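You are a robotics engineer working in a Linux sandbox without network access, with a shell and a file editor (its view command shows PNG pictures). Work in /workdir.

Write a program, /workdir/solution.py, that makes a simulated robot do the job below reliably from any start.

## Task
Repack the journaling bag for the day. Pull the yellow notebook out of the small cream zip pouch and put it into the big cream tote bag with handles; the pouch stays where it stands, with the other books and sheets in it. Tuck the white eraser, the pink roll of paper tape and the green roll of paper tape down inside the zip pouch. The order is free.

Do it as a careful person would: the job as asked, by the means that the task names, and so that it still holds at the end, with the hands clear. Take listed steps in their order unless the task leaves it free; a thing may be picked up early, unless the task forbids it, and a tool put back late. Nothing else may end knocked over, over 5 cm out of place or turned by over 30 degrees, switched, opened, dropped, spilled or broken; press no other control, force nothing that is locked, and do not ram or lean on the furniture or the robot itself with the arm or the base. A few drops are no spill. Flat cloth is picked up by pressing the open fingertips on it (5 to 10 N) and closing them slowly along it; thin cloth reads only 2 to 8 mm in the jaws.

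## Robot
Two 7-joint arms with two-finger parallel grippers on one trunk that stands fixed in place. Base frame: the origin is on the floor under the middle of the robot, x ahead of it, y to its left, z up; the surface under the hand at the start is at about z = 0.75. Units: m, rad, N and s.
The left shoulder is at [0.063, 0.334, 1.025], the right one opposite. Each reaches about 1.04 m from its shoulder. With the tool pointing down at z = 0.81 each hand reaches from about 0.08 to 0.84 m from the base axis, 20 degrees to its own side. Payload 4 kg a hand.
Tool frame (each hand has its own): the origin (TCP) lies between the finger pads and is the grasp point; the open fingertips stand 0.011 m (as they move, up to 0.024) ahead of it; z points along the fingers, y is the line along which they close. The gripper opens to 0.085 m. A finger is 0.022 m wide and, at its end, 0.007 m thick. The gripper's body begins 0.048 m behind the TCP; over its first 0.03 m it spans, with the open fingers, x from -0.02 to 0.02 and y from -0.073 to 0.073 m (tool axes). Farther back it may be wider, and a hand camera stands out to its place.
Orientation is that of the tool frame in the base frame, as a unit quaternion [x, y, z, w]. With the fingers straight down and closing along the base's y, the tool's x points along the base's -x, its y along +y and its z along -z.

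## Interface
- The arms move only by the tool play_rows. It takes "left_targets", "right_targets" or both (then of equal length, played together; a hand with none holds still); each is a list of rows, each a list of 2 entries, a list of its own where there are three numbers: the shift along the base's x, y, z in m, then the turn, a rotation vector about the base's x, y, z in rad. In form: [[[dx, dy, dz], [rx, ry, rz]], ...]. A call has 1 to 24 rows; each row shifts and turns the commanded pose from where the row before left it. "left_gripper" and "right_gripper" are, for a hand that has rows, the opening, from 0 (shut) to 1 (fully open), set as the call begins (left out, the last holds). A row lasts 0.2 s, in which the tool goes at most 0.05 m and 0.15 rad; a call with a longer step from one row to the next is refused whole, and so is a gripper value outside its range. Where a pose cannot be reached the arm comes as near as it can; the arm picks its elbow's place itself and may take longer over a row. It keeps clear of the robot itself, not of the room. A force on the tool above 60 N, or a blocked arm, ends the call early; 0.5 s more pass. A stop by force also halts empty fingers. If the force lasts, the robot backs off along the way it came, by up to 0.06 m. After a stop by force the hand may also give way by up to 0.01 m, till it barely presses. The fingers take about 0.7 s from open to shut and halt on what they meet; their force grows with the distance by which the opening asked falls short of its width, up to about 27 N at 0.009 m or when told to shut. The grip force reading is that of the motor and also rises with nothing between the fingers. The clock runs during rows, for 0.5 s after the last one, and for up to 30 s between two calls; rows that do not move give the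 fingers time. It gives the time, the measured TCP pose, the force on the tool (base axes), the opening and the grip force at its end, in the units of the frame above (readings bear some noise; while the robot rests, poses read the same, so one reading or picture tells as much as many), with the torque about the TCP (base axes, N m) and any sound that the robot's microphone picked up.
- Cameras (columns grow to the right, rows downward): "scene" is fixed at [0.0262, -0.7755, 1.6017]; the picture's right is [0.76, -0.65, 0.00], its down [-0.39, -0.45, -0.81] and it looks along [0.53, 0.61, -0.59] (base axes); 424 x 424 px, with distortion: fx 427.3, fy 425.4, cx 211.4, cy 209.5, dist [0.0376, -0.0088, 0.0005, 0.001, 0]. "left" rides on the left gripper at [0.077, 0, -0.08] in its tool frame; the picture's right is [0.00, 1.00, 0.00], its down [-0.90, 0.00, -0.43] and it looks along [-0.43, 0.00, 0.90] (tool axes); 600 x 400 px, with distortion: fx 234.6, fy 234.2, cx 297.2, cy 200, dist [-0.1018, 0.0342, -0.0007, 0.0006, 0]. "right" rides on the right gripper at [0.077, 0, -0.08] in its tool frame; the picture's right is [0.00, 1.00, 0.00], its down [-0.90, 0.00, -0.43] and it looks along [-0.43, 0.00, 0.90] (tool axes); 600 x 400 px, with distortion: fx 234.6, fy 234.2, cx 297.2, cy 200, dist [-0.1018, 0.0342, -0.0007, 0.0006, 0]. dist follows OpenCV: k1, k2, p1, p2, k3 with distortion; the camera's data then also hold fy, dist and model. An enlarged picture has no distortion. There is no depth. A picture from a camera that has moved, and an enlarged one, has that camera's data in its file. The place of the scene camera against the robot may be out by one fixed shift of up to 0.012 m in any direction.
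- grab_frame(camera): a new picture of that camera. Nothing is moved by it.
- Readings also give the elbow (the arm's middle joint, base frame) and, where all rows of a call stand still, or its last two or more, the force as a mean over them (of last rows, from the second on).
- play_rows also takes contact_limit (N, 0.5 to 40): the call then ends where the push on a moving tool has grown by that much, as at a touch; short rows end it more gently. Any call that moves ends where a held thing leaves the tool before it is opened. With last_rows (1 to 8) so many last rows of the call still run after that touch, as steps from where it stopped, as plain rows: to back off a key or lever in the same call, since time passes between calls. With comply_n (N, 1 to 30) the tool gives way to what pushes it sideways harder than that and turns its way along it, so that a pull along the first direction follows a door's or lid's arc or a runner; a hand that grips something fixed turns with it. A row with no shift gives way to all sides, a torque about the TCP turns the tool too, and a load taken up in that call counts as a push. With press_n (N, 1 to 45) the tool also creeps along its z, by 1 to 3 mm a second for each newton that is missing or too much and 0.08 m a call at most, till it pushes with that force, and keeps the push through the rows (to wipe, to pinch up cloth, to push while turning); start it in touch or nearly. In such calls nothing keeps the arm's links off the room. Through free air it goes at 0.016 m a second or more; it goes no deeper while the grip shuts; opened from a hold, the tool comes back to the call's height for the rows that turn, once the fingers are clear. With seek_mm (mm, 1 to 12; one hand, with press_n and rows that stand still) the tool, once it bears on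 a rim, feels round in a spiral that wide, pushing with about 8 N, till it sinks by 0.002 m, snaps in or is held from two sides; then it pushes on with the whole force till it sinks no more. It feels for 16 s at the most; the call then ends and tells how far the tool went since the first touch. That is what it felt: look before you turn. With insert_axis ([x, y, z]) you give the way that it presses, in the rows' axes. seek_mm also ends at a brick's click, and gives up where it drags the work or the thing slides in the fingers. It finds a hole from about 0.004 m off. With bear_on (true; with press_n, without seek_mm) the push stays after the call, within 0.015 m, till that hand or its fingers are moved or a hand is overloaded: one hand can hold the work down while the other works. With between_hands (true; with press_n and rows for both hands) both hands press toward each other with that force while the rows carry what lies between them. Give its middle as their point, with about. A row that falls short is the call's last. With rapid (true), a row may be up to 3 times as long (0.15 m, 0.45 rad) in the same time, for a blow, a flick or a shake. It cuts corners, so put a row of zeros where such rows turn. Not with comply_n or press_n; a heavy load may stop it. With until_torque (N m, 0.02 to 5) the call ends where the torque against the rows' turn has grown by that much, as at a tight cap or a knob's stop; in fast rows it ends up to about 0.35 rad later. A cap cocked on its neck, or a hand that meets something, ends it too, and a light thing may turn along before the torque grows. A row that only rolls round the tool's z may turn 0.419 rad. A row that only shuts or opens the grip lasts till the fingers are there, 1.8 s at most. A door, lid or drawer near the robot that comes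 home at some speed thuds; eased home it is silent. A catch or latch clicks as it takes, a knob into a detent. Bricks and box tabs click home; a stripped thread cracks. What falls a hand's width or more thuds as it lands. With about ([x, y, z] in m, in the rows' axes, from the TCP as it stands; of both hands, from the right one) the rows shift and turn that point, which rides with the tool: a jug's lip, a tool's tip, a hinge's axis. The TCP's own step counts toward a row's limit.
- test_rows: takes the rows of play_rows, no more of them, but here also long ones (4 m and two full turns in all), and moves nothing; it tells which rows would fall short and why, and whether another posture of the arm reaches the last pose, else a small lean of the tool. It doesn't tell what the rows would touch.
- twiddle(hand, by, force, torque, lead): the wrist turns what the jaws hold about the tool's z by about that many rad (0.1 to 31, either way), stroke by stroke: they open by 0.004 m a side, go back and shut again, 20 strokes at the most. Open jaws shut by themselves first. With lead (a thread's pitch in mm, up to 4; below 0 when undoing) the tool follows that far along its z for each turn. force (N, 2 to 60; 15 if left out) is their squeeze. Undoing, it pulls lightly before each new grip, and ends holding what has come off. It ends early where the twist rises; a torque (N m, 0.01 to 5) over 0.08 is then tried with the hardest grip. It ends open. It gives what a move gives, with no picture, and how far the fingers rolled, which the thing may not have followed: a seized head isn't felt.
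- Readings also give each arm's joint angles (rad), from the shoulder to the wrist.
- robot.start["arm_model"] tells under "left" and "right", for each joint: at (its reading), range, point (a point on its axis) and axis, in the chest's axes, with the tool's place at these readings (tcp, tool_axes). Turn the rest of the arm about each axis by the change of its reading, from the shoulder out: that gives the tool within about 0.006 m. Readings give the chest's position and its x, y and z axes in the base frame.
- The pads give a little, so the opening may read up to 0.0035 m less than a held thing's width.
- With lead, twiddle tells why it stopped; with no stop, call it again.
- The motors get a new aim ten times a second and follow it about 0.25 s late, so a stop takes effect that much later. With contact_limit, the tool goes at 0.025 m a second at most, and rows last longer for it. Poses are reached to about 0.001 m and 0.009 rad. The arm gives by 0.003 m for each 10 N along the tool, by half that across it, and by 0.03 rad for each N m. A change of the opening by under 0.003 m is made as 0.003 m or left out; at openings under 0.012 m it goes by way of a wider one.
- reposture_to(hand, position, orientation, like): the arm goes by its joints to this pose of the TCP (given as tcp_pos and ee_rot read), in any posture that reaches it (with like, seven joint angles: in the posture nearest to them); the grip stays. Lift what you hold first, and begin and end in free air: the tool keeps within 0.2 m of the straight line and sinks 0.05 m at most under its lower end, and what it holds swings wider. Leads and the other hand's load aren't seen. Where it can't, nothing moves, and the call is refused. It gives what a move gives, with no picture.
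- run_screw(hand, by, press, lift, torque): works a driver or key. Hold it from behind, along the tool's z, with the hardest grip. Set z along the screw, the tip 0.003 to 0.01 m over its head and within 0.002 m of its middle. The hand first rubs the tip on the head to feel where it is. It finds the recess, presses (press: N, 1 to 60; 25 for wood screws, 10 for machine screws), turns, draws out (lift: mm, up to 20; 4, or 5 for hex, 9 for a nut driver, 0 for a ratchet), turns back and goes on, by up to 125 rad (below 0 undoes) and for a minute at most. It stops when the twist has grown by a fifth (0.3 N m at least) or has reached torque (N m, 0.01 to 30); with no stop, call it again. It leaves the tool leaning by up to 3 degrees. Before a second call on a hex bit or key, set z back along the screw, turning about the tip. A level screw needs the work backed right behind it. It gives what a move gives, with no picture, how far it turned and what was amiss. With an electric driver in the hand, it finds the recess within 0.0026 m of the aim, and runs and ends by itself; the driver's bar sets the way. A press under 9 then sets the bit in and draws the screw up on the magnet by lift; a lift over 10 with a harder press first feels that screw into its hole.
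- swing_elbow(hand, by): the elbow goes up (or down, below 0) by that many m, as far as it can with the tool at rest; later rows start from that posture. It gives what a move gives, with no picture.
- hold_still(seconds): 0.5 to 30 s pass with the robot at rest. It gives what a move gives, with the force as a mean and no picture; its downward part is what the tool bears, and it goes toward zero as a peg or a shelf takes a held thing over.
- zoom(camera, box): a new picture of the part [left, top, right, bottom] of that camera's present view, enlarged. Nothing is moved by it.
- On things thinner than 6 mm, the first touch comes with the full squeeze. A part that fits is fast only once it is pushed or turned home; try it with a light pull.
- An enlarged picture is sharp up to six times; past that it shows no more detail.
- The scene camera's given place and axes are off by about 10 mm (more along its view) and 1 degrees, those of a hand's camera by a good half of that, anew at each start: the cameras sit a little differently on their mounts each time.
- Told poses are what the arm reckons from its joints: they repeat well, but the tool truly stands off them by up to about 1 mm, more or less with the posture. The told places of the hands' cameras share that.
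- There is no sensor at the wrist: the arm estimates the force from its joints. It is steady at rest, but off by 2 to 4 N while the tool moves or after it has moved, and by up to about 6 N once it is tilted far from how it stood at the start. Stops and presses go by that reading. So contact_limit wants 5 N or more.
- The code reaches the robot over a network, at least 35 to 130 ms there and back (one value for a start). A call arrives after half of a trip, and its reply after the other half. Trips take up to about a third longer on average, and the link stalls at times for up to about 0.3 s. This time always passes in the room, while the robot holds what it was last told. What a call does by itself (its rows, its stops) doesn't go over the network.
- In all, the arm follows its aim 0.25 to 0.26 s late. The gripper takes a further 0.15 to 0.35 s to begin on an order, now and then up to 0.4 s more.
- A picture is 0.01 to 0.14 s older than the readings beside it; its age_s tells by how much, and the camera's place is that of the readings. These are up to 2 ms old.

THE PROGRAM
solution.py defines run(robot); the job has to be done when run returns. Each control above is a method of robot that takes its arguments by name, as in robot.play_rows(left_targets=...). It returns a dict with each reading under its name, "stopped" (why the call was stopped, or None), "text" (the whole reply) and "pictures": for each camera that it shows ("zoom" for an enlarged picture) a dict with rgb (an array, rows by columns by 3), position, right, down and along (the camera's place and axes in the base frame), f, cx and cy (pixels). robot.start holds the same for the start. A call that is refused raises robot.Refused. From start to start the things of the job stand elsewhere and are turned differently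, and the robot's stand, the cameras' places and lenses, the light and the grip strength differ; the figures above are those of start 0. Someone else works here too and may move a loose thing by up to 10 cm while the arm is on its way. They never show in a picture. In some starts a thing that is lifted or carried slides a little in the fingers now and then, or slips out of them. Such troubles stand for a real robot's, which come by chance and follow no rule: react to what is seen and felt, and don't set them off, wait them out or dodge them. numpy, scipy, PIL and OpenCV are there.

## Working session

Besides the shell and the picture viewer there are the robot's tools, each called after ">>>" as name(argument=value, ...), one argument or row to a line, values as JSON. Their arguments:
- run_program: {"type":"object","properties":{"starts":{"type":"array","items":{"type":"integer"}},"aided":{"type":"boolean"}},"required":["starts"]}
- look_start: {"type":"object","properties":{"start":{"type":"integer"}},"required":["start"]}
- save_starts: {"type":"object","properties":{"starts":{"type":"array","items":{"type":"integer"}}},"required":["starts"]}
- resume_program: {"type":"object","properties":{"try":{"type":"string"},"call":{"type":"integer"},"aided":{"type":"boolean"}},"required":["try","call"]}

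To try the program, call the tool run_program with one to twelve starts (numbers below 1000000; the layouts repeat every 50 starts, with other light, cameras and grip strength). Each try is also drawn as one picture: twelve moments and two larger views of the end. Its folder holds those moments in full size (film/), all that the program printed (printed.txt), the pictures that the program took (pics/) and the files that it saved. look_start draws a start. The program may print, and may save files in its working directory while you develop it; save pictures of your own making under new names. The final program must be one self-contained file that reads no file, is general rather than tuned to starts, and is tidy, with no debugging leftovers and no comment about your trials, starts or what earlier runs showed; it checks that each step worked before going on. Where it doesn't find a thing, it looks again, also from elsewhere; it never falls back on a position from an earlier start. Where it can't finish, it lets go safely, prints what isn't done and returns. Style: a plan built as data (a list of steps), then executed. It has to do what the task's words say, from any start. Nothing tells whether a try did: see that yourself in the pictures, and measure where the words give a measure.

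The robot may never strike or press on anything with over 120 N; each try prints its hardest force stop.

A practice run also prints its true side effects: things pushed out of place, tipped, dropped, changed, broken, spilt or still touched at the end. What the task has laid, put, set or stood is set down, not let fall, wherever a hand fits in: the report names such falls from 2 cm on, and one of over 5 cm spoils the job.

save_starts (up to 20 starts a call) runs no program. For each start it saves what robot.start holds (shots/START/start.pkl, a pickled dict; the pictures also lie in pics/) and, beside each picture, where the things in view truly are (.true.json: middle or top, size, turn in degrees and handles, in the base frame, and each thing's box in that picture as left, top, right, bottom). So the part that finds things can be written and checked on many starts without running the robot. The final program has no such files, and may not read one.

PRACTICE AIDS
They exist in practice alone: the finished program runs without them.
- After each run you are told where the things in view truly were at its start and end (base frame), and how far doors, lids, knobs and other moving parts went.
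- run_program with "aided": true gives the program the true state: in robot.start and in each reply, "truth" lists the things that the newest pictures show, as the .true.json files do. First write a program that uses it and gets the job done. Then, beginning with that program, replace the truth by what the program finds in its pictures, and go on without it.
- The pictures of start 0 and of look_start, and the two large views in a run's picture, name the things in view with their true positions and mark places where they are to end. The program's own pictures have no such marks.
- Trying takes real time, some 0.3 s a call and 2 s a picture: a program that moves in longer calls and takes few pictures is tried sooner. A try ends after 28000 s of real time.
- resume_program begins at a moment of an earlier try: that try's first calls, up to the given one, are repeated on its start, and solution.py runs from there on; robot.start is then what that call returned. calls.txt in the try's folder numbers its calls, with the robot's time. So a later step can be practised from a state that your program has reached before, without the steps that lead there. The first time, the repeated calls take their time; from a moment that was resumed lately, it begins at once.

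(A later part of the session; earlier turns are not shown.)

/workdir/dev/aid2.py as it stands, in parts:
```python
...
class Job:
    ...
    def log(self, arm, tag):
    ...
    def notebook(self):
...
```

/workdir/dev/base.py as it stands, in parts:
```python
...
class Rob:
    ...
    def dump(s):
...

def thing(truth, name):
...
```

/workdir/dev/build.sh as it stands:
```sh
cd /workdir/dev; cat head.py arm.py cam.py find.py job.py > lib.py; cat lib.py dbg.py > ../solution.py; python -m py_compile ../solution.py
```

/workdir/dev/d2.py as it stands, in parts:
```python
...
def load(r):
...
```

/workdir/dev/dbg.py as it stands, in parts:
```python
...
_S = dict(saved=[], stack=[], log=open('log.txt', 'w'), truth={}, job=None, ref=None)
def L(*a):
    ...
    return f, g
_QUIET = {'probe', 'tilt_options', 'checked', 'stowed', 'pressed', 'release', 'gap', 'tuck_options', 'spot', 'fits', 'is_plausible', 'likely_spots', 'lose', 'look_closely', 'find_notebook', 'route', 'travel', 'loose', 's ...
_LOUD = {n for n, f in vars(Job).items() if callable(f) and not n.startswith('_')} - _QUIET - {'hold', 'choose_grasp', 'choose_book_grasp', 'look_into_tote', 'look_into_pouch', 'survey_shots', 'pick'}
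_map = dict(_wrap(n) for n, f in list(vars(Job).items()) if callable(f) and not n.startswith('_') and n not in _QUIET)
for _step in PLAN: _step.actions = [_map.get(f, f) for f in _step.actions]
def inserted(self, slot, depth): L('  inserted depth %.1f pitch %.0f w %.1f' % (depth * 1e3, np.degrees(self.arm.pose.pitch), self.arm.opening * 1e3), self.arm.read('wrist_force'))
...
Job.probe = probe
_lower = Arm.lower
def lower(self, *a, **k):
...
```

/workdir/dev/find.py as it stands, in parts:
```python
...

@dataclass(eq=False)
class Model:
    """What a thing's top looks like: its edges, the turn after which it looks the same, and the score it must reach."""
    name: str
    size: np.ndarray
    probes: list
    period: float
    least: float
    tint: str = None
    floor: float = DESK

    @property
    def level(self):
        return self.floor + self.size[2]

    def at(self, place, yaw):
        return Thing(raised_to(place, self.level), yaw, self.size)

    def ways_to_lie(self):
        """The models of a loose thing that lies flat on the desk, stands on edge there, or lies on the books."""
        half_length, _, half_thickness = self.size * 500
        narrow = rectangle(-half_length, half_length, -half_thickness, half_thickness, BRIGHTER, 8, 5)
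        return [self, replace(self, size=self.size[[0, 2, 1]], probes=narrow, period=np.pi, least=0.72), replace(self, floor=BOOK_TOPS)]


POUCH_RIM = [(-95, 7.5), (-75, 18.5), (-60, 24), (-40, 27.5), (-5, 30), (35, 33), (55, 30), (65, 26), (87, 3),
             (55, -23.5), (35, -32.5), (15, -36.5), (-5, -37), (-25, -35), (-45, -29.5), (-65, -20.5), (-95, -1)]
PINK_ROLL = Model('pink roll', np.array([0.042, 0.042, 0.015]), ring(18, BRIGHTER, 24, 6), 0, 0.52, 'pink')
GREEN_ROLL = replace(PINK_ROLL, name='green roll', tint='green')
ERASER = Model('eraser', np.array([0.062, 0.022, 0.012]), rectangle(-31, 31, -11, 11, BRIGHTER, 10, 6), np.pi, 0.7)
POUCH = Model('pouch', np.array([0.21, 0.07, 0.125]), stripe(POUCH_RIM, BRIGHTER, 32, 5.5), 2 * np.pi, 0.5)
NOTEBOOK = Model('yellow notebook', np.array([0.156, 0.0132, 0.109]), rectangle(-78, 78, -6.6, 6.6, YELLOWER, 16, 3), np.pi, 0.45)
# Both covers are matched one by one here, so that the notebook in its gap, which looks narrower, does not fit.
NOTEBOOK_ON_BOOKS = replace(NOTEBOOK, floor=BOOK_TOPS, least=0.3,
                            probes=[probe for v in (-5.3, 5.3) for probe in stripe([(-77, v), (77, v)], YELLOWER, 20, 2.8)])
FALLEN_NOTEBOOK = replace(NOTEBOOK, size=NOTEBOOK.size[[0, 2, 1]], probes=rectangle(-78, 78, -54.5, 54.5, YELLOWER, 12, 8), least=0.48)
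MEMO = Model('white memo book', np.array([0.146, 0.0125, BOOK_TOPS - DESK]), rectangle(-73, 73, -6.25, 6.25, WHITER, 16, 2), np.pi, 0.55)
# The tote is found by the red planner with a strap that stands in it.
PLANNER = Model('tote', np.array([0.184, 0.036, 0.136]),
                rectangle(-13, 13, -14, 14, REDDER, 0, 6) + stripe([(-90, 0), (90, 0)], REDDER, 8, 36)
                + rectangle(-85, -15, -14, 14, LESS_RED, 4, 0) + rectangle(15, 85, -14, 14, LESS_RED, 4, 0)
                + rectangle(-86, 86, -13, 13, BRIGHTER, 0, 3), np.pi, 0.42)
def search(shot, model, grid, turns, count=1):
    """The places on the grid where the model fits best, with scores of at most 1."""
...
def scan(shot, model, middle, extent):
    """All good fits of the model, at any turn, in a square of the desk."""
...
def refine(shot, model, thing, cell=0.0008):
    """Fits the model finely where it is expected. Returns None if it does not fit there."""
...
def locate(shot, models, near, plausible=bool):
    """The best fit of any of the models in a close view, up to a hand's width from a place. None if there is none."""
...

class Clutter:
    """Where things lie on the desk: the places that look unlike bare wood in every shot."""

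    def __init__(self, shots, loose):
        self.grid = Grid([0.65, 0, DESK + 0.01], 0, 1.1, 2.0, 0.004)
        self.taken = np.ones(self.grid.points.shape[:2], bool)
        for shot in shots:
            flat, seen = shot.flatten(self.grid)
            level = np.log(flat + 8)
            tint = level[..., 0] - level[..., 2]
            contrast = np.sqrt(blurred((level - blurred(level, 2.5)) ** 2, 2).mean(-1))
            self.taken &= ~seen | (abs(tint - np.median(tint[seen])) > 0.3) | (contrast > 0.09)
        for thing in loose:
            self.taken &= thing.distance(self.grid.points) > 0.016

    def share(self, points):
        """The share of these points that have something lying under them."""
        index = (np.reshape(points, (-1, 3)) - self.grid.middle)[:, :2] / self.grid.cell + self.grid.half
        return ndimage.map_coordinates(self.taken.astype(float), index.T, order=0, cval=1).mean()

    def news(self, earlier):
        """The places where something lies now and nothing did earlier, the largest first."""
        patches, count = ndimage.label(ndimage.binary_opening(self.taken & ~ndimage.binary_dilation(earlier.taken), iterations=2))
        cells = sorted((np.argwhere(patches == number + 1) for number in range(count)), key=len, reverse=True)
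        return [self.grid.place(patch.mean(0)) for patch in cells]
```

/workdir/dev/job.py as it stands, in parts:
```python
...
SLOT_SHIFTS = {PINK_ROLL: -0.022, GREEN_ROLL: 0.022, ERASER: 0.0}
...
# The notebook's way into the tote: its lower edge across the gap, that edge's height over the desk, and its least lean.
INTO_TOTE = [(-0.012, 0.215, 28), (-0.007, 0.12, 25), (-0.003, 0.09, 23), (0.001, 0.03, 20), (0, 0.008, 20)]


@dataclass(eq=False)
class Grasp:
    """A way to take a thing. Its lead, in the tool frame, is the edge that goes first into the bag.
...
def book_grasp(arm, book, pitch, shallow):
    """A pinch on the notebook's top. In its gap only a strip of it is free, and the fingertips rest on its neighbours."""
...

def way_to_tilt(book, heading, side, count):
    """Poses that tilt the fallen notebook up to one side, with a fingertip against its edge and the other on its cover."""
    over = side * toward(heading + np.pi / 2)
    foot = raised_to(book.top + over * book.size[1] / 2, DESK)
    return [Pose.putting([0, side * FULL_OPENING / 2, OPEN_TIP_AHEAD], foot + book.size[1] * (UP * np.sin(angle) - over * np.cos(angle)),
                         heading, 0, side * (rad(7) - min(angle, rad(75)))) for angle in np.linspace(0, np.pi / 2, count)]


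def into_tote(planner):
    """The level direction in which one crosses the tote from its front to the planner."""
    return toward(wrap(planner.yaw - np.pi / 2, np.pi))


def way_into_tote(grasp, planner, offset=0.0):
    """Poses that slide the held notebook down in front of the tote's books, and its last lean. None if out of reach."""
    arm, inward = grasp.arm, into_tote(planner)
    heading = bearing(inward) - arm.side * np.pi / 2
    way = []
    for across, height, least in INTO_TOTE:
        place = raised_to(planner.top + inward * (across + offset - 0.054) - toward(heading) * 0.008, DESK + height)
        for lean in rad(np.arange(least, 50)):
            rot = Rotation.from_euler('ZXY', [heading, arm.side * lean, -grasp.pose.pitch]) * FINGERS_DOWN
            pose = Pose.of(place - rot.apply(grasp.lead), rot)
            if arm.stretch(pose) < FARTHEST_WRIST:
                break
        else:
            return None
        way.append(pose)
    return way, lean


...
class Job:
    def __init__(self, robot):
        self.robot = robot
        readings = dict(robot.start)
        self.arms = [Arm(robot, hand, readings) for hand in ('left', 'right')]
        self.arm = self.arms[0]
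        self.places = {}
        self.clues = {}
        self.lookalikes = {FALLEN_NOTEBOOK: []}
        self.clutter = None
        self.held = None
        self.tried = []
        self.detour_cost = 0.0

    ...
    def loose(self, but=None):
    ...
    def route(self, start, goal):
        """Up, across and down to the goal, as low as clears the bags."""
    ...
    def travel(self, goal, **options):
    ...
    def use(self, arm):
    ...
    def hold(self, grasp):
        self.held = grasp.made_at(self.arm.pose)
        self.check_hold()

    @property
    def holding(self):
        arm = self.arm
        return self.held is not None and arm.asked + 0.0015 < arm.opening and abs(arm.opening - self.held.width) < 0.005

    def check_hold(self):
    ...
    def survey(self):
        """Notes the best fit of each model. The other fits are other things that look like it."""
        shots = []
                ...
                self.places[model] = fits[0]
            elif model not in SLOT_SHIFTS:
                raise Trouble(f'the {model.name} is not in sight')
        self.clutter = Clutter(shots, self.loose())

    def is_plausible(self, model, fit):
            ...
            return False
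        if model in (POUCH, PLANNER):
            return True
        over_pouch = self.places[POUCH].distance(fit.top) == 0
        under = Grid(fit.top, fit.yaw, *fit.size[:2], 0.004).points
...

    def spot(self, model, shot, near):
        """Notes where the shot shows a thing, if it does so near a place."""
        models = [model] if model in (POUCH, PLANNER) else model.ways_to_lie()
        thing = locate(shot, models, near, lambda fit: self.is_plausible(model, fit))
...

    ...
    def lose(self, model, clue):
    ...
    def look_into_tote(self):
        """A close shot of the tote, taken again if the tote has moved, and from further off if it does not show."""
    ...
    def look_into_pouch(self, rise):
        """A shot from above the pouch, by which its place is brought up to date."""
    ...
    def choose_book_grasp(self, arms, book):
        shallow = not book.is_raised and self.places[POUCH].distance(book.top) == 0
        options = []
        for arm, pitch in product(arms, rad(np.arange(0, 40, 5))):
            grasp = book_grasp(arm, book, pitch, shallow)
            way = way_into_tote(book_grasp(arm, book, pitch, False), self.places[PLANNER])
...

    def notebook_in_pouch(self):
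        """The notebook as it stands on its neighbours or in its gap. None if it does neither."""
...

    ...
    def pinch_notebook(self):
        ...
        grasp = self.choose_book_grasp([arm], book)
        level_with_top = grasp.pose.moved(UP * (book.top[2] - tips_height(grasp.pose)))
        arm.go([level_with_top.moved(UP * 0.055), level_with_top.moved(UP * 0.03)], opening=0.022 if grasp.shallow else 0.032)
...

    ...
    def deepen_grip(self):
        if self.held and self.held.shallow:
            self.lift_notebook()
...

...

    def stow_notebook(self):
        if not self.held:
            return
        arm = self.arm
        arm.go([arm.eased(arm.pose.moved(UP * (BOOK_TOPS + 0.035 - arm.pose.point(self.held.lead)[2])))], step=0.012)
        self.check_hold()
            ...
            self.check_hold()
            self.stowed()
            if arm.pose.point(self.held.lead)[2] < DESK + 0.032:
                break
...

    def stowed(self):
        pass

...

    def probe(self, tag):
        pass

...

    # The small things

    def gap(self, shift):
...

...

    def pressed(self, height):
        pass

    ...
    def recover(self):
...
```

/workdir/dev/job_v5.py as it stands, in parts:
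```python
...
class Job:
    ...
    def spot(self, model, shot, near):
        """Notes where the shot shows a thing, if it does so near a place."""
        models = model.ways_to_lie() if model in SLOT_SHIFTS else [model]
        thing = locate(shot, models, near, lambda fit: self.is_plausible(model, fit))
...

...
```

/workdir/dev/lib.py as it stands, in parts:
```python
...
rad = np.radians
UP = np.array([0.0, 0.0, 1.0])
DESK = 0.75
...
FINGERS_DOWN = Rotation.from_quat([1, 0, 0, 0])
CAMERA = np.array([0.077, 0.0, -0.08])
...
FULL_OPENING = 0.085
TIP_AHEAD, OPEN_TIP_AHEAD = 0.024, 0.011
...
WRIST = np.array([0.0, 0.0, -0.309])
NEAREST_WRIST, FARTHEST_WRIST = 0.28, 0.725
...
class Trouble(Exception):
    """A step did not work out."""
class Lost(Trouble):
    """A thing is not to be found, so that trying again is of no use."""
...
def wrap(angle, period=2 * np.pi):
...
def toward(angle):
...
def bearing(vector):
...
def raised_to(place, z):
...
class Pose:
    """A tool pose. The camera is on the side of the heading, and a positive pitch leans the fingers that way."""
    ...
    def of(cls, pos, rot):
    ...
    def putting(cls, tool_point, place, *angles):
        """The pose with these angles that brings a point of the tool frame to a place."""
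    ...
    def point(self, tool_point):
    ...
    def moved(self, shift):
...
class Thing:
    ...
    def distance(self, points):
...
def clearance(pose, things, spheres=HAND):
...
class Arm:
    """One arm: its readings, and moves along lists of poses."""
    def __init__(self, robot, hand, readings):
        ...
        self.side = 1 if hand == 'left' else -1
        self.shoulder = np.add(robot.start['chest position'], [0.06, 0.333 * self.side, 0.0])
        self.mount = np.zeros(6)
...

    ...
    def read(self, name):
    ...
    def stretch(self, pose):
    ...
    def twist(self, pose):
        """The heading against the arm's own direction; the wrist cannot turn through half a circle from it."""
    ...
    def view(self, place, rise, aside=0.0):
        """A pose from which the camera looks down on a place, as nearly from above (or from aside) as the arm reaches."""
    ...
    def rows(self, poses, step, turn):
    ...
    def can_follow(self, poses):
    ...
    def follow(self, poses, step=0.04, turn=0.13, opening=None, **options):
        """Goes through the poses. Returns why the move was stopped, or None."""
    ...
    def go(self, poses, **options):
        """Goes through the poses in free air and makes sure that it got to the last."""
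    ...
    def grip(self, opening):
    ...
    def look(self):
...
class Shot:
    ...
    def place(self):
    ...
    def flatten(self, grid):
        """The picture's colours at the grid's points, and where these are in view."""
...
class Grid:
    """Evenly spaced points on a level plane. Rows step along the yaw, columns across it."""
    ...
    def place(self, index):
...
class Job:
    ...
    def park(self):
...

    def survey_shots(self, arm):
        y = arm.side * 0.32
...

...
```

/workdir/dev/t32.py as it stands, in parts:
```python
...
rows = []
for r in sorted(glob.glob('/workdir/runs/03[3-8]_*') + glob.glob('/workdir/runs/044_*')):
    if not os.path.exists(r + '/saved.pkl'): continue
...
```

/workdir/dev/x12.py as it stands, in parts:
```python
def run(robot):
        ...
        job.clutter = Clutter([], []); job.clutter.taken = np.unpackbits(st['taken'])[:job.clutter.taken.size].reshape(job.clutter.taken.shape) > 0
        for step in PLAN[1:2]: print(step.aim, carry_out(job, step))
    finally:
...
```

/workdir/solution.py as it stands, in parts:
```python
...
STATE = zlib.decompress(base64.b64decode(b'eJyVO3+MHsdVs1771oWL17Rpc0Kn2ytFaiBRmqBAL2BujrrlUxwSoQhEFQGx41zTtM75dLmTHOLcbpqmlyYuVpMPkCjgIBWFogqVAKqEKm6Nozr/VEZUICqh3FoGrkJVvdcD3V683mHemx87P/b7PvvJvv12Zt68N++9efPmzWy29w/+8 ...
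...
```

View /workdir/v/a.png

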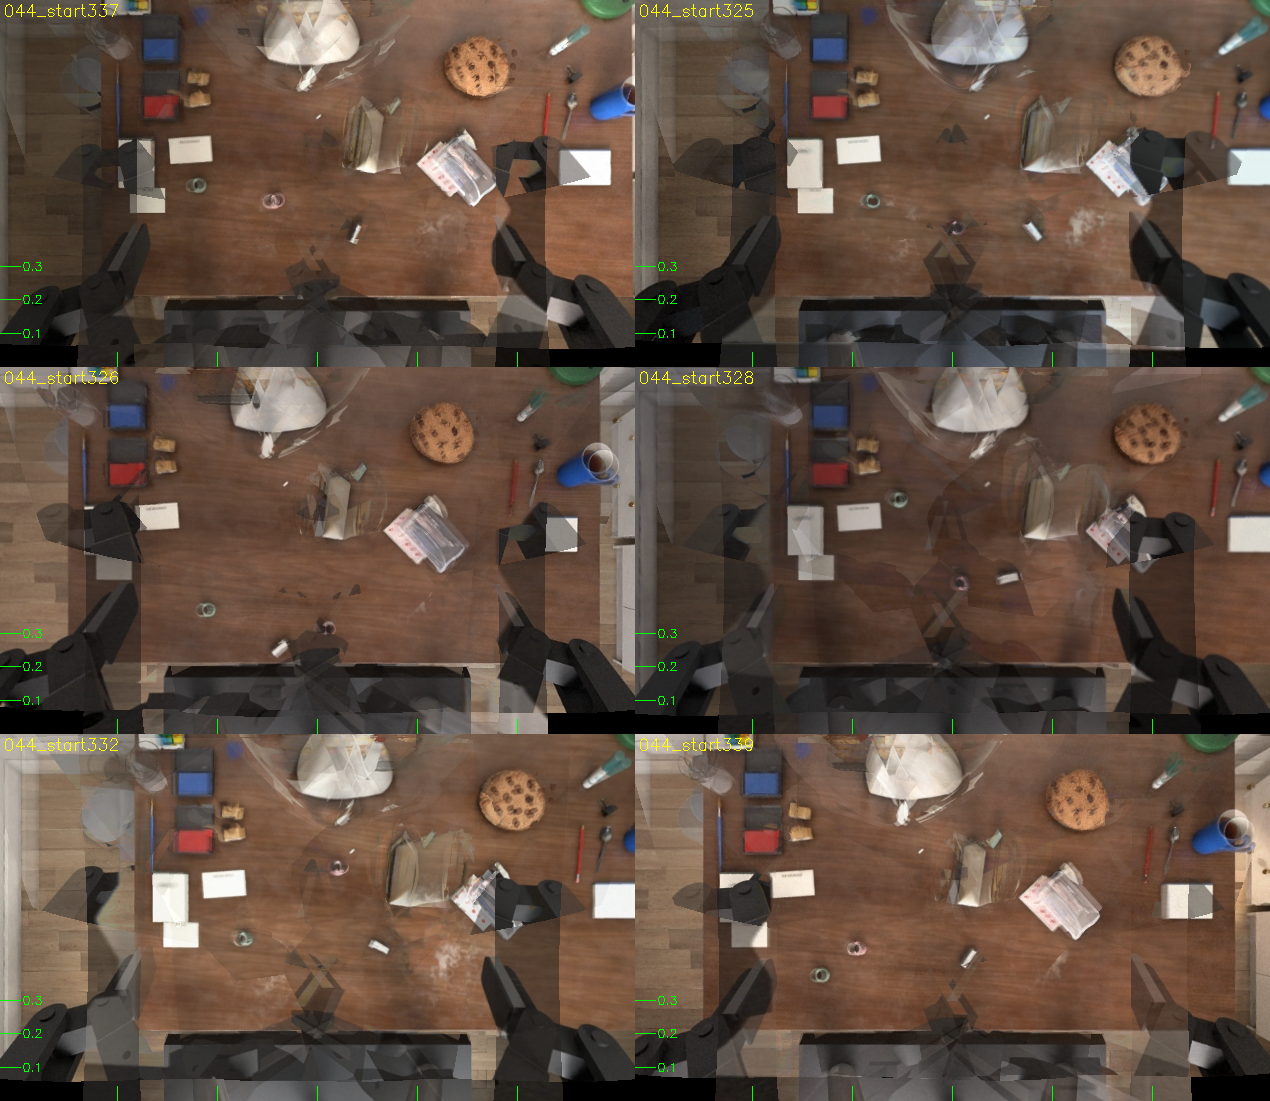

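```bash
cd /workdir/dev; cat > t34.py <<'EOF'
from d2 import *
import warnings; warnings.simplefilter('ignore')
def edge(shots,y,w):
    grid = Grid([0.25, y, DESK], 0, 0.3, w, 0.001)
    steps=[]
    for s in shots:
        flat,seen=s.flatten(grid)
        st=ndimage.gaussian_filter1d(np.log(flat+12),1.5,axis=0,order=1)
        st[~ndimage.binary_erosion(seen,iterations=6,border_value=1)]=0
        steps.append(np.minimum(np.linalg.norm(np.median(st,axis=1),axis=-1),0.03))
    p=np.sum(steps,0); i=np.argmax(p)
    return grid.points[i,0,0],p[i],p[abs(np.arange(len(p))-i)>6].max()
for r in sorted(glob.glob('/workdir/runs/044_*')+glob.glob('/workdir/runs/038_*')):
    S=[s for s in load(r) if s.tag=='survey_shots'][:6]
    print(r[-12:],['%.3f %.3f %.3f'%edge(S,y,w) for y,w in ((-0.6,0.25),(-0.1,1.0),(0,0.3))])
EOF
python t34.py
cat > x13.py <<'EOF'
def run(robot):
    job = Job(robot); _S['job'] = job; arm = job.arm = job.arms[1]
    try:
        st = pickle.loads(STATE)
        for a, m in zip(job.arms, st['mounts']): a.mount[:] = m
        job.park()
        for p in (Pose(np.array([0.3, -0.62, 1.1]), -np.pi / 2, 0), Pose(np.array([0.2, -0.66, 1.1]), -np.pi * 0.75, rad(0))):
            arm.follow([p]); arm.look()
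        job.park()
        for y in (-0.6, -0.66):
          for hd in (90, 110):
            for roll in (-90, -80):
                goal = Pose(np.array([0.18, y, 0.757]), rad(hd), 0, rad(roll))
                way = [Pose(np.array([0.35, y, 1.0]), rad(hd), 0, 0), Pose(np.array([0.3, y, 0.95]), rad(hd), 0, rad(roll)), goal.moved([-0.05, 0, 0.1]), goal.moved([-0.05, 0, 0]), goal]
                try: t = robot.test_rows(right_targets=arm.rows(way, 0.5, 0.7))['text']
                except robot.Refused as e: t = 'refused %s' % e
                L(y, hd, roll, t[:400])
    finally:
        pickle.dump(_S['saved'], open('saved.pkl', 'wb'))
EOF
cat lib.py dbg.py st.txt x13.py > ../solution.py
```

```text
038_start306 ['0.210 0.036 0.018', '0.214 0.114 0.109', '0.205 0.077 0.073']
038_start307 ['0.209 0.031 0.020', '0.204 0.079 0.068', '0.170 0.077 0.066']
038_start314 ['0.214 0.043 0.034', '0.168 0.120 0.120', '0.167 0.120 0.093']
038_start316 ['0.218 0.036 0.022', '0.210 0.108 0.105', '0.167 0.088 0.087']
038_start317 ['0.212 0.035 0.033', '0.206 0.120 0.120', '0.167 0.078 0.057']
038_start318 ['0.211 0.060 0.016', '0.205 0.120 0.120', '0.215 0.077 0.077']
038_start319 ['0.210 0.036 0.021', '0.207 0.092 0.083', '0.208 0.079 0.047']
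038_start320 ['0.212 0.060 0.040', '0.216 0.106 0.104', '0.171 0.108 0.087']
038_start321 ['0.210 0.038 0.033', '0.171 0.104 0.098', '0.171 0.099 0.058']
038_start322 ['0.194 0.022 0.019', '0.213 0.120 0.107', '0.170 0.079 0.077']
038_start323 ['0.208 0.038 0.033', '0.209 0.108 0.102', '0.217 0.095 0.086']
038_start324 ['0.213 0.049 0.035', '0.202 0.120 0.106', '0.214 0.073 0.064']
044_start316 ['0.217 0.049 0.041', '0.209 0.102 0.101', '0.167 0.091 0.073']
044_start319 ['0.211 0.031 0.022', '0.169 0.092 0.090', '0.208 0.069 0.048']
044_start325 ['0.210 0.060 0.060', '0.215 0.101 0.097', '0.169 0.092 0.089']
044_start326 ['0.215 0.025 0.020', '0.216 0.120 0.098', '0.171 0.085 0.077']
044_start327 ['0.214 0.035 0.023', '0.171 0.107 0.100', '0.167 0.111 0.092']
044_start328 ['0.151 0.036 0.022', '0.215 0.120 0.100', '0.167 0.095 0.092']
044_start329 ['0.213 0.060 0.033', '0.205 0.120 0.120', '0.215 0.095 0.088']
044_start332 ['0.213 0.032 0.018', '0.214 0.112 0.092', '0.168 0.102 0.064']
044_start336 ['0.154 0.033 0.018', '0.217 0.094 0.083', '0.168 0.092 0.061']
044_start337 ['0.211 0.060 0.036', '0.170 0.110 0.109', '0.170 0.105 0.057']
044_start338 ['0.103 0.039 0.031', '0.214 0.120 0.101', '0.214 0.107 0.068']
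044_start339 ['0.213 0.060 0.025', '0.205 0.120 0.120', '0.167 0.096 0.088']
```

>>> resume_program(
  try="044_start337",
  call=52,
  aided=true,
)

```text
start 337: the program ran to its end; ended at 155 s after 18 calls; force stops 0; side effects: yellow notebook was dropped, not set down; yellow notebook was let fall 15 cm into its place; picture: runs/057_start337/film.png
truly, at the start (base frame, m): yellow notebook middle [0.677, -0.156, 0.808], turned 82.0 degrees; canvas tote bag middle [0.968, 0.024, 0.834]; eraser middle [0.401, -0.111, 0.756], turned 156.0 degrees; canvas zip pouch middle [0.671, -0.155, 0.808]; washi tape roll middle [0.497, 0.128, 0.757], turned 170.0 degrees; washi tape roll middle [0.545, 0.354, 0.757], turned 160.0 degrees; sticker sheet middle [0.663, -0.179, 0.807], its own corners [[0.605, -0.173, 0.751], [0.72, -0.189, 0.751], [0.72, -0.185, 0.862], [0.606, -0.17, 0.862]], 10% lying open; sticker sheet middle [0.663, -0.178, 0.805], its own corners [[0.602, -0.171, 0.751], [0.723, -0.187, 0.751], [0.723, -0.185, 0.859], [0.603, -0.169, 0.859]], 10% lying open; kraft card middle [0.666, -0.182, 0.807], its own corners [[0.621, -0.177, 0.751], [0.711, -0.189, 0.751], [0.711, -0.185, 0.863], [0.622, -0.173, 0.863]], 11% lying open; grey notebook middle [0.67, -0.17, 0.802], turned 83.0 degrees; grey notebook cover middle [0.671, -0.162, 0.803], turned to -0.0 degrees (shut 0.0, open 180.0); yellow notebook cover middle [0.678, -0.149, 0.807], turned to 0.0 degrees (shut 0.0, open 180.0); zip pull middle [0.759, -0.178, 0.877], turned to -5.7 degrees (shut 0.0, open 25.0); white memo book middle [0.679, -0.14, 0.803], turned -89.0 degrees; white memo book cover middle [0.68, -0.133, 0.804], turned to -0.0 degrees (shut 0.0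, open 180.0); black sticker album cover middle [0.679, -0.128, 0.8], turned to -0.0 degrees (shut 0.0, open 180.0)
truly, at the end (base frame, m): yellow notebook middle [0.65, -0.064, 0.758], turned 83.0 degrees; canvas tote bag middle [0.968, 0.024, 0.834]; eraser middle [0.401, -0.111, 0.756], turned 156.0 degrees; canvas zip pouch middle [0.671, -0.156, 0.808]; washi tape roll middle [0.497, 0.128, 0.757], turned 170.0 degrees; washi tape roll middle [0.545, 0.354, 0.757], turned 160.0 degrees
truly, parts that move: grey notebook cover turns from 0 (shut) to 180 (open) degrees: -0 at the start, -0 to -0 on the way, 0 at the end; yellow notebook cover turns from 0 (shut) to 180 (open) degrees: 0 at the start, 0 to 0 on the way, -0 at the end; zip pull turns from 0 (shut) to 25 (open) degrees: -5.7 at the start, -5.7 to 25 on the way, 25 at the end; white memo book cover turns from 0 (shut) to 180 (open) degrees: -0 at the start, -0 to -0 on the way, -0 at the end; black sticker album cover turns from 0 (shut) to 180 (open) degrees: -0 at the start, -0 to -0 on the way, -0 at the end; key ring turns from 0 (shut) to 120 (open) degrees: 0.7 at the start, -13 to 0.7 on the way, -13 at the end; lobster clasp turns from 0 (shut) to 110 (open) degrees: -3.3 at the start, -3.3 to -3.3 on the way, -3.3 at the end
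```

```bash
cd /workdir/dev; cut -c1-330 ../runs/057_start337/log.txt; python d2.py 2 /workdir/runs/057_start337:0,1
```

```text
 139.2 park
 140.9   unwind right True [-0.7 -0.1 -0.1  1.5 -0.1  1.5  0.1]
 144.7   look 0  right w 85.2 
 148.0   look 1  right w 85.2 
 148.0 park
 153.6   unwind right True [-0.7 -0.1 -0.1  1.5 -0.1  1.5  0.1]
 153.6 -0.6 90 -90 right hand would fall short: row 8, 9 (row 8: joint 2, 7 at its end (1 is at the shoulder); short by 0.05 m and 0.0 rad; another posture of the arm reaches the last pose)
 153.6 -0.6 90 -80 every row is in reach
 153.6 -0.6 110 -90 right hand would fall short: row 9, 10 (row 9: joint 2, 7 at its end (1 is at the shoulder); short by 0.052 m and 0.0 rad; another posture of the arm reaches the last pose)
 153.6 -0.6 110 -80 every row is in reach
 153.6 -0.66 90 -90 right hand would fall short: row 8, 9 (row 8: joint 2, 7 at its end (1 is at the shoulder); short by 0.05 m and 0.0 rad; another posture of the arm reaches the last pose)
 153.6 -0.66 90 -80 every row is in reach
 153.6 -0.66 110 -90 right hand would fall short: row 9, 10 (row 9: joint 2, 7 at its end (1 is at the shoulder); short by 0.052 m and 0.0 rad; another posture of the arm reaches the last pose)
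 153.6 -0.66 110 -80 every row is in reach
```

View /workdir/v/a.png

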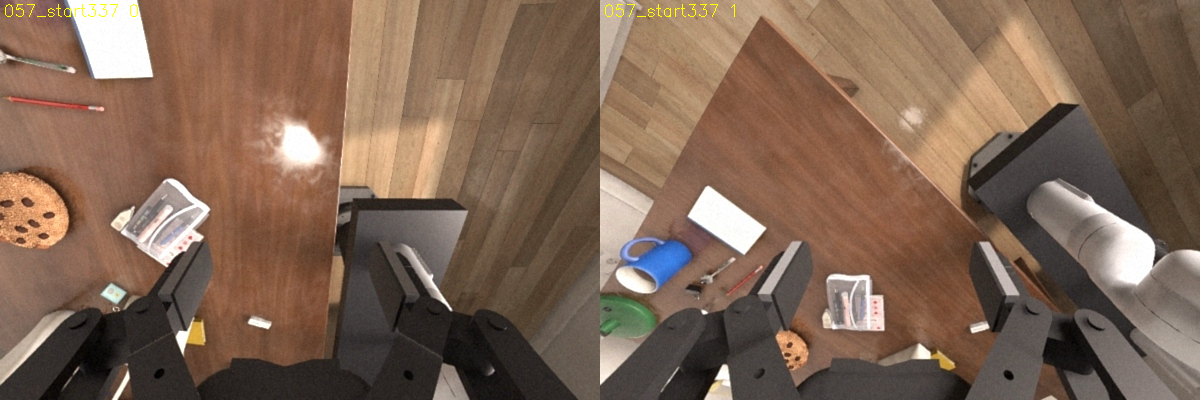

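```bash
cd /workdir/dev; cp job.py job_v6.py; cp find.py find_v6.py; cat > ed1.py <<'EOF'
import re
s = open('job.py').read()
def sub(a, b, count=1):
    global s
    assert s.count(a) >= 1, a
    s = s.replace(a, b, count)
def between(a, b, new):
    global s
    i = s.index(a); j = s.index(b, i)
    s = s[:i] + new + s[j:]

sub("""(0.001, 0.03, 20), (0, 0.008, 20)]
""", """(0.001, 0.03, 20), (0, 0.008, 20)]
# A fallen notebook is slid to a spot beside the robot's stand, where a hand can get under the desk's edge.
BESIDE_STAND, OVERHANG = np.array([0.25, -0.62, DESK]), 0.028
""")
between('def way_to_tilt(', 'def into_tote(', '''def edge_grasp(arm, book):
    """A pinch on the overhanging edge of the fallen notebook. The lower finger tips it up as the grip shuts."""
    inward = toward(wrap(book.yaw - np.pi / 2, np.pi))
    far_edge = book.top + inward * book.size[1] / 2 - UP * book.size[2] / 2
    lead = np.array([0, 0, TIP_AHEAD + book.size[1] - 0.028])
    return Grasp(NOTEBOOK, book, arm, Pose.putting(lead, far_edge, bearing(inward) + np.pi / 2, 0, rad(-75)), book.size[2], lead)


''')
sub("""        self.tried = []
""", """        self.stowed = False
        self.tried = []
""")
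sub("""        if model in (POUCH, PLANNER):
            return True
""", """        if model not in SLOT_SHIFTS:
            return True
""")
sub("models = [model] if model in (POUCH, PLANNER) else model.ways_to_lie()", "models = model.ways_to_lie() if model in SLOT_SHIFTS else [model]")
sub("""        shallow = not book.is_raised and self.places[POUCH].distance(book.top) == 0
""", "")
sub("grasp = book_grasp(arm, book, pitch, shallow)", "grasp = book_grasp(arm, book, pitch, not book.is_raised)")
between('    def notebook_in_pouch(self):', '        level_with_top =', '''    def notebook_in_pouch(self, rises):
        """The notebook as it stands on its neighbours or in its gap. None if no look from these heights shows it."""
        shot, pouch = self.look_into_pouch(0.27), self.places[POUCH]
        book = locate(shot, [NOTEBOOK_ON_BOOKS], pouch.top, lambda fit: pouch.distance(raised_to(fit.top, DESK)) == 0)
        for rise in rises:
            book = book or refine(self.look_into_pouch(rise), NOTEBOOK, self.places[POUCH], 0.0005)
        return book

    def check_tote(self):
        """Brings the tote's place up to date, and notes whether the notebook stands in it."""
        shot, planner = self.look_into_tote(), self.places[PLANNER]
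        fits = scan(shot, NOTEBOOK, planner.top - into_tote(planner) * 0.06, 0.24)
        self.stowed = any(-0.11 < (thing.top - planner.top) @ into_tote(planner) < -0.03 for thing in fits)

    def notebook_is_in_pouch(self):
        pouch = self.places[POUCH]
        self.use(self.choose_book_grasp(self.arms, NOTEBOOK.at(pouch.top, pouch.yaw)).arm)
        self.check_tote()
        self.places[NOTEBOOK] = self.notebook_in_pouch((0.2, 0.23, 0.17))
        return self.places[NOTEBOOK] is not None

    def pinch_notebook(self):
        arm, book = self.arm, self.places[NOTEBOOK]
        grasp = self.choose_book_grasp([arm], book)
''')
sub("if self.held and self.held.shallow:", "if self.held.shallow:")
sub('''    def stow_notebook(self):
        if not self.held:
            return
        arm = self.arm
''', '''    def lift_off_pouch(self):
        arm = self.arm
''')
sub('''        self.check_hold()
        for offset in (0, -0.01, 0.006):
''', '''        self.check_hold()

    def stow_notebook(self):
        arm = self.arm
        for offset in (0, -0.01, 0.006):
''')
sub("            self.stowed()\n", "")
between('    def stowed(self):', '    # The small things', '''    def confirm_stowed(self):
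        self.check_tote()
        if not self.stowed:
            raise Trouble('it does not show in the tote')

    def confirm_gap(self):
        if self.notebook_in_pouch([0.2]):
            raise Trouble('the notebook is still there')

    # A notebook that has fallen on the desk is too wide for the fingers, and is taken by its faces over the desk's edge.

    def notebook_is_astray(self):
        if not self.stowed:
            self.use(self.arms[1])
            self.check_tote()
        return not self.stowed

    def see_fallen_notebook(self):
        self.lose(FALLEN_NOTEBOOK, self.places.get(FALLEN_NOTEBOOK, self.places[POUCH]).top)
        self.search(FALLEN_NOTEBOOK)
        return self.places[FALLEN_NOTEBOOK]

    def slide_options(self, book, ways):
        """The cost, arm and poses of each way to slide the notebook through a list of places, squaring it on the last leg."""
        outline = Grid(np.zeros(3), np.pi / 2, *book.size[:2] + 0.01, 0.008).points.reshape(-1, 3)
        for arm, way, turn in product(self.arms, ways, (np.pi / 2, -np.pi / 2)):
            poses = [Pose(raised_to(place, book.top[2] + OPEN_TIP_AHEAD), book.yaw + turn) for place in (book.top, *way)]
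            poses[-1].heading -= wrap(poses[-1].heading, np.pi)
            path = arm.between(poses, 0.04, 0.3)
            if all(NEAREST_WRIST + 0.001 < arm.stretch(pose) < FARTHEST_WRIST and pose.pitch == 0 and abs(arm.twist(pose)) < 2.7 for pose in path):
                swept = np.array([pose.point(outline) for pose in path])
                brushed = self.clutter.share(swept) + sum((thing.distance(swept) == 0).mean() for thing in self.bags + self.loose())
                crowding = max(0, 0.02 - min(clearance(pose, self.bags) for pose in path))
                yield len(path) * (0.1 + 15 * brushed) + 100 * crowding + 0.5 * (arm is not self.arm), arm, poses

    def slide_notebook(self, book, ways):
        """Draws the notebook along under both open fingertips, by the least obstructed of some ways."""
        for _, arm, poses in sorted(self.slide_options(book, ways), key=lambda option: option[0])[:10]:
            self.use(arm)
            if arm.can_follow(self.route(arm.pose, poses[0]) + poses[1:]):
                self.travel(poses[0].moved(UP * 0.02), opening=FULL_OPENING)
                arm.follow([pose.moved(-UP * 0.005) for pose in poses], step=0.01, turn=0.06)
                self.places[FALLEN_NOTEBOOK] = replace(book, top=arm.pose.pos)
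                arm.follow([arm.pose.moved(UP * 0.04)], step=0.01)
                return
        raise Lost('no arm can slide the fallen notebook')

    def slide_over_edge(self):
        self.use(self.arms[1])
        self.travel(self.arm.view(BESIDE_STAND, 0.3))
        goal = np.array([desk_edge(self.arm.look()) + FALLEN_NOTEBOOK.size[1] / 2 - OVERHANG, *BESIDE_STAND[1:]])
        for _ in range(6):
            book = self.see_fallen_notebook()
            off, squared = book.top - goal, abs(wrap(book.yaw - np.pi / 2, np.pi)) < rad(6)
            if abs(off[0]) < 0.007 and abs(off[1]) < 0.04 and squared:
                return
            if np.linalg.norm(off) < 0.1:
                ways = [[goal]]
            elif off[0] < 0.2:
                ways = [[[x, min(book.top[1], -0.42)], goal + [0.04, 0, 0]] for x in (0.35, 0.38)]
            else:
                sidesteps = Grid(book.top, 0, 0.16, 0.32, 0.04).points.reshape(-1, 3)
                ways = [[spot, [0.44, spot[1]], [0.38, spot[1]]] for spot in sidesteps]
            self.slide_notebook(book, ways)
        raise Trouble('it does not come to lie over the edge')

    def pinch_at_edge(self):
        self.use(self.arms[1])
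        arm = self.arm
        grasp = edge_grasp(arm, self.places[FALLEN_NOTEBOOK])
        above = replace(grasp.pose.moved([0.16, 0, 0.22]), roll=rad(-20))
        self.park()
        arm.go([above, *[grasp.pose.moved(shift) for shift in ([0.08, 0, 0.16], [-0.04, 0, 0.08], [-0.04, 0, 0])]], step=0.025, turn=0.1)
        arm.go([grasp.pose], step=0.004, contact_limit=10)
        for share in (0.6, 0.35, 0):
            arm.grip(FULL_OPENING * share)
        self.hold(grasp)
        for pose in (grasp.pose.moved([0.08, 0, 0.04]), above, above.moved([0.2, 0.2, 0.08])):
            arm.go([pose], step=0.015, turn=0.08)
            self.check_hold()

''')
between('@dataclass\nclass Step:', 'def run(robot):', '''@dataclass
class Step:
    """Actions that are run in turn, and again if one fails, as long as the step is due.

    Without an essential step the rest cannot be done.
    """
    aim: str
    actions: list
    things: tuple = ()
    due: callable = None
    essential: bool = False


PLAN = [
    Step('find the bags', [Job.survey], essential=True),
    Step('take the yellow notebook out of the pouch for the tote',
         [Job.pinch_notebook, Job.deepen_grip, Job.lift_off_pouch, Job.stow_notebook, Job.confirm_stowed], due=Job.notebook_is_in_pouch),
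    Step('see that there is room in the pouch', [Job.confirm_gap], essential=True),
    *[Step(f'tuck the {model.name} into the pouch', [Job.pick, Job.tuck, Job.press_down, Job.confirm_tucked], (model,))
      for model in SLOT_SHIFTS],
    Step('get the yellow notebook into the tote if it has fallen',
         [Job.slide_over_edge, Job.pinch_at_edge, Job.stow_notebook, Job.confirm_stowed], due=Job.notebook_is_astray),
    Step('bring the hands clear', [Job.park]),
]


def carry_out(job, step):
    for _ in range(6):
        try:
            if step.due is None or step.due(job):
                for action in step.actions:
                    action(job, *step.things)
            return True
        except (Trouble, job.robot.Refused) as trouble:
            print(f'{step.aim}: {trouble}')
            with suppress(Trouble, job.robot.Refused):
                job.recover()
            if isinstance(trouble, Lost):
                break
    return False


''')
open('job.py', 'w').write(s)

s = open('find.py').read()
sub("class Clutter:", '''def desk_edge(shot):
    """How far ahead the desk begins, in a shot from above its front edge: there the colour changes all along a line."""
    grid = Grid([*shot.place[:2], DESK], 0, 0.26, 0.36, 0.001)
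    colours = np.log(shot.flatten(grid)[0] + 12)
    change = np.median(ndimage.gaussian_filter1d(np.diff(colours), 3, axis=0, order=1), axis=1)
    return grid.points[np.argmax(np.linalg.norm(change, axis=1)), 0, 0]


class Clutter:''')
open('find.py', 'w').write(s)

s = open('dbg.py').read()
between('def stowed(self):', 'def pressed', '')
between('def probe(self, tag):', '_lower = Arm.lower', '''_desk_edge = desk_edge
def desk_edge(shot):
    e = _desk_edge(shot); L('  desk edge %.1f' % (e * 1e3)); return e
''')
sub("'probe', 'tilt_options', 'checked', 'stowed',", "'slide_options', 'checked',")
sub("for _step in PLAN: _step.actions = [_map.get(f, f) for f in _step.actions]", "for _step in PLAN: _step.actions = [_map.get(f, f) for f in _step.actions]; _step.due = _map.get(_step.due)")
open('dbg.py', 'w').write(s)
EOF
python ed1.py; sh build.sh
cat > t35.py <<'EOF'
from d2 import *
class R: start={'chest position':[0,0,1.0248]}
arm=Arm(R,'right',{})
v=arm.view(BESIDE_STAND,0.3); print(v.pos,np.degrees([v.heading,v.pitch]), v.point(CAMERA))
def edge(shot):
    grid = Grid([0.25,-0.62, DESK], 0, 0.26, 0.36, 0.001)
    colours = np.log(shot.flatten(grid)[0] + 12)
    change = np.median(ndimage.gaussian_filter1d(np.diff(colours), 3, axis=0, order=1), axis=1)
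    p=np.linalg.norm(change, axis=1); i=np.argmax(p)
    return grid.points[i,0,0], p[i]*100, p[abs(np.arange(len(p))-i)>10].max()*100
for s in load('/workdir/runs/057_start337'): print(edge(s))
for r in sorted(glob.glob('/workdir/runs/044_*')+glob.glob('/workdir/runs/038_*')):
    S=[s for s in load(r) if s.tag=='survey_shots'][:6]
    class J(Job):
        def __init__(self): self.places = {}
    pl=J().fits(PLANNER,S[1:3]+S[4:6])[0]
    g=edge_grasp(arm,FALLEN_NOTEBOOK.at([0.236,-0.62],np.pi/2))
    w=way_into_tote(g,pl)
    print(r[-12:],'%.3f %.2f %.2f'%edge(S[3]),pl.top[:2], w and np.degrees(w[1]))
print(g.pose.pos)
EOF
python t35.py
```

```text
[ 0.24 -0.6   0.96] [-56.49  25.5 ] [ 0.26 -0.63  1.06]
(np.float64(0.213), np.float32(2.1589644), np.float32(0.25636736))
(np.float64(0.214), np.float32(1.2472767), np.float32(0.496463))
038_start306 0.217 0.21 0.14 [ 0.97 -0.02] 29.999999999999996
038_start307 0.216 0.22 0.14 [0.97 0.03] 34.0
038_start314 0.218 0.24 0.18 [ 0.97 -0.17] 23.0
038_start316 0.331 0.26 0.23 [ 0.97 -0.17] 23.0
038_start317 0.222 0.20 0.18 [ 0.97 -0.07] 27.0
038_start318 0.218 0.18 0.11 [ 0.97 -0.07] 27.0
038_start319 0.217 0.21 0.19 [0.97 0.13] None
038_start320 0.359 0.18 0.15 [0.97 0.13] None
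038_start321 0.357 0.25 0.20 [0.97 0.13] None
038_start322 0.217 0.25 0.14 [0.97 0.03] 34.0
038_start323 0.363 0.17 0.14 [0.97 0.08] 38.0
038_start324 0.217 0.28 0.22 [0.97 0.13] 44.0
044_start316 0.333 0.26 0.21 [ 0.97 -0.17] 23.0
044_start319 0.353 0.26 0.22 [0.97 0.13] None
044_start325 0.348 0.25 0.21 [ 0.97 -0.07] 27.0
044_start326 0.217 0.25 0.16 [0.97 0.13] None
044_start327 0.360 0.27 0.26 [ 0.97 -0.02] 29.999999999999996
044_start328 0.220 0.28 0.19 [ 0.97 -0.07] 27.0
044_start329 0.220 0.16 0.15 [0.97 0.08] 39.0
044_start332 0.220 0.24 0.23 [ 0.97 -0.07] 27.0
044_start336 0.309 0.35 0.25 [ 0.97 -0.27] 21.0
044_start337 0.218 0.27 0.18 [0.97 0.03] 34.0
044_start338 0.349 0.30 0.22 [0.97 0.03] 34.0
044_start339 0.217 0.35 0.18 [0.97 0.13] None
[ 0.19 -0.62  0.78]
```

```bash
cd /workdir/dev; cat > ed2.py <<'EOF'
exec(open('ed1.py').read().split('sub("""(0.001')[0])
between('def edge_grasp(', 'def into_tote(', '''def leaning(lead, place, heading, lean, slant):
    """The pose that holds the notebook leaning sideways with its lead at a place, the fingers at a slant in its plane."""
    rot = Rotation.from_euler('ZXY', [heading, lean, slant]) * FINGERS_DOWN
    return Pose.of(place - rot.apply(lead), rot)


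def edge_grasp(arm, book):
    """A pinch on the overhanging edge of the fallen notebook. The lower finger tips it up as the grip shuts."""
    heading, slant = book.yaw % np.pi, rad(-25)
    far_edge = book.top + toward(heading - np.pi / 2) * book.size[1] / 2 - UP * book.size[2] / 2
    lead = (book.size[1] - 0.005) * np.array([np.sin(slant), 0, np.cos(slant)])
    return Grasp(NOTEBOOK, book, arm, leaning(lead, far_edge, heading, rad(-75), slant), book.size[2], lead)


''')
sub('''            rot = Rotation.from_euler('ZXY', [heading, arm.side * lean, -grasp.pose.pitch]) * FINGERS_DOWN
            pose = Pose.of(place - rot.apply(grasp.lead), rot)
''', '''            pose = leaning(grasp.lead, place, heading, arm.side * lean, slant)
''')
sub('''    way = []
    for across, height''', '''    slant = (grasp.pose.rot * FINGERS_DOWN.inv()).as_euler('ZXY')[2]
    way = []
    for across, height''')
sub("above = replace(grasp.pose.moved([0.16, 0, 0.22]), roll=rad(-20))", "above = replace(grasp.pose.moved([0.16, 0, 0.22]), heading=np.pi / 2, pitch=rad(25), roll=rad(-20))")
open('job.py', 'w').write(s)
EOF
python ed2.py; sh build.sh
cat > t35.py <<'EOF'
from d2 import *
class R: start={'chest position':[0,0,1.0248]}
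arm=Arm(R,'right',{})
g=edge_grasp(arm,FALLEN_NOTEBOOK.at([0.236,-0.62],np.pi/2))
print(g.pose.pos*1e3, np.degrees([g.pose.heading,g.pose.pitch,g.pose.roll]), g.pose.point(WRIST), arm.stretch(g.pose), arm.twist(g.pose))
for y in (-0.27,-0.07,0.03,0.13,0.2):
    w=way_into_tote(g,PLANNER.at([0.97,y],np.pi/2)); print(y,w and np.degrees(w[1]))
print([ (g.pose.point([x,y,0.011])*1e3) for x in (-.011,.011) for y in (-.046,.046)])
EOF
python t35.py
```

```text
[ 190.04 -620.    783.52] [114.25   6.28 -76.35] [-0.08 -0.75  0.86] 0.47180944401060254 3.1393541418452493
-0.27 22.0
-0.07 23.0
0.03 27.0
0.13 34.0
0.2 41.0
[array([ 192.26, -625.32,  735.3 ]), array([ 216.07, -625.32,  824.17]), array([ 183.28, -605.38,  737.71]), array([ 207.09, -605.38,  826.57])]
```

```bash
cd /workdir/dev; sed 's/PLAN\[1:2\]/PLAN[1:]/' x12.py > x14.py; cat lib.py dbg.py st.txt x14.py > ../solution.py; python -m py_compile ../solution.py
```

```text
(no output)
```

>>> resume_program(
  try="044_start337",
  call=52,
  aided=true,
)

```text
start 337: the program ran to its end; ended at 619 s after 252 calls; force stops 0; side effects: black journal was pushed out of place; planner was pushed out of place; tote was pushed out of place; picture: runs/058_start337/film.png
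truly, at the start (base frame, m): yellow notebook middle [0.677, -0.156, 0.808], turned 82.0 degrees; canvas tote bag middle [0.968, 0.024, 0.834]; eraser middle [0.401, -0.111, 0.756], turned 156.0 degrees; canvas zip pouch middle [0.671, -0.155, 0.808]; washi tape roll middle [0.497, 0.128, 0.757], turned 170.0 degrees; washi tape roll middle [0.545, 0.354, 0.757], turned 160.0 degrees; sticker sheet middle [0.663, -0.179, 0.807], its own corners [[0.605, -0.173, 0.751], [0.72, -0.189, 0.751], [0.72, -0.185, 0.862], [0.606, -0.17, 0.862]], 10% lying open; sticker sheet middle [0.663, -0.178, 0.805], its own corners [[0.602, -0.171, 0.751], [0.723, -0.187, 0.751], [0.723, -0.185, 0.859], [0.603, -0.169, 0.859]], 10% lying open; kraft card middle [0.666, -0.182, 0.807], its own corners [[0.621, -0.177, 0.751], [0.711, -0.189, 0.751], [0.711, -0.185, 0.863], [0.622, -0.173, 0.863]], 11% lying open; grey notebook middle [0.67, -0.17, 0.802], turned 83.0 degrees; grey notebook cover middle [0.671, -0.162, 0.803], turned to -0.0 degrees (shut 0.0, open 180.0); yellow notebook cover middle [0.678, -0.149, 0.807], turned to 0.0 degrees (shut 0.0, open 180.0); zip pull middle [0.759, -0.178, 0.877], turned to -5.7 degrees (shut 0.0, open 25.0); white memo book middle [0.679, -0.14, 0.803], turned -89.0 degrees; white memo book cover middle [0.68, -0.133, 0.804], turned to -0.0 degrees (shut 0.0, open 180.0); black sticker album cover middle [0.679, -0.128, 0.8], turned to -0.0 degrees (shut 0.0, open 180.0)
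truly, at the end (base frame, m): yellow notebook middle [0.793, 0.029, 0.777], turned 4.0 degrees; canvas tote bag middle [0.865, 0.026, 0.797]; canvas zip pouch middle [0.671, -0.155, 0.808]
truly, parts that move: grey notebook cover turns from 0 (shut) to 180 (open) degrees: -0 at the start, -0 to -0 on the way, -0 at the end; yellow notebook cover turns from 0 (shut) to 180 (open) degrees: 0 at the start, 0 to 31.9 on the way, 13.6 at the end; zip pull turns from 0 (shut) to 25 (open) degrees: -5.7 at the start, -5.7 to 25 on the way, 25 at the end; white memo book cover turns from 0 (shut) to 180 (open) degrees: -0 at the start, -0 to -0 on the way, -0 at the end; black sticker album cover turns from 0 (shut) to 180 (open) degrees: -0 at the start, -0 to -0 on the way, 0 at the end; key ring turns from 0 (shut) to 120 (open) degrees: 0.7 at the start, -24.5 to 0.7 on the way, -24.5 at the end; lobster clasp turns from 0 (shut) to 110 (open) degrees: -3.3 at the start, -13.2 to -3.3 on the way, -13.2 at the end; flowered planner strap turns from 0 (shut) to 90 (open) degrees: -0 at the start, -0 to -0 on the way, -0 at the end
take the yellow notebook out of the pouch for the tote True
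see that there is room in the pouch True
tuck the pink roll into the pouch True
tuck the green roll into the pouch True
tuck the eraser into the pouch True
get the yellow notebook into the tote if it has fallen: the fingers do not hold it
get the yellow notebook into the tote if it has fallen: the tote is not where it was
get the yellow notebook into the tote if it has fallen: the tote is not where it was
get the yellow notebook into the tote if it has fallen: the tote is not where it was
get the yellow notebook into the tote if it has fallen: the tote is not where it was
get the yellow notebook into the tote if it has fallen: the tote is not where it was
get the yellow notebook into the tote if it has fallen False
bring the hands clear True
```

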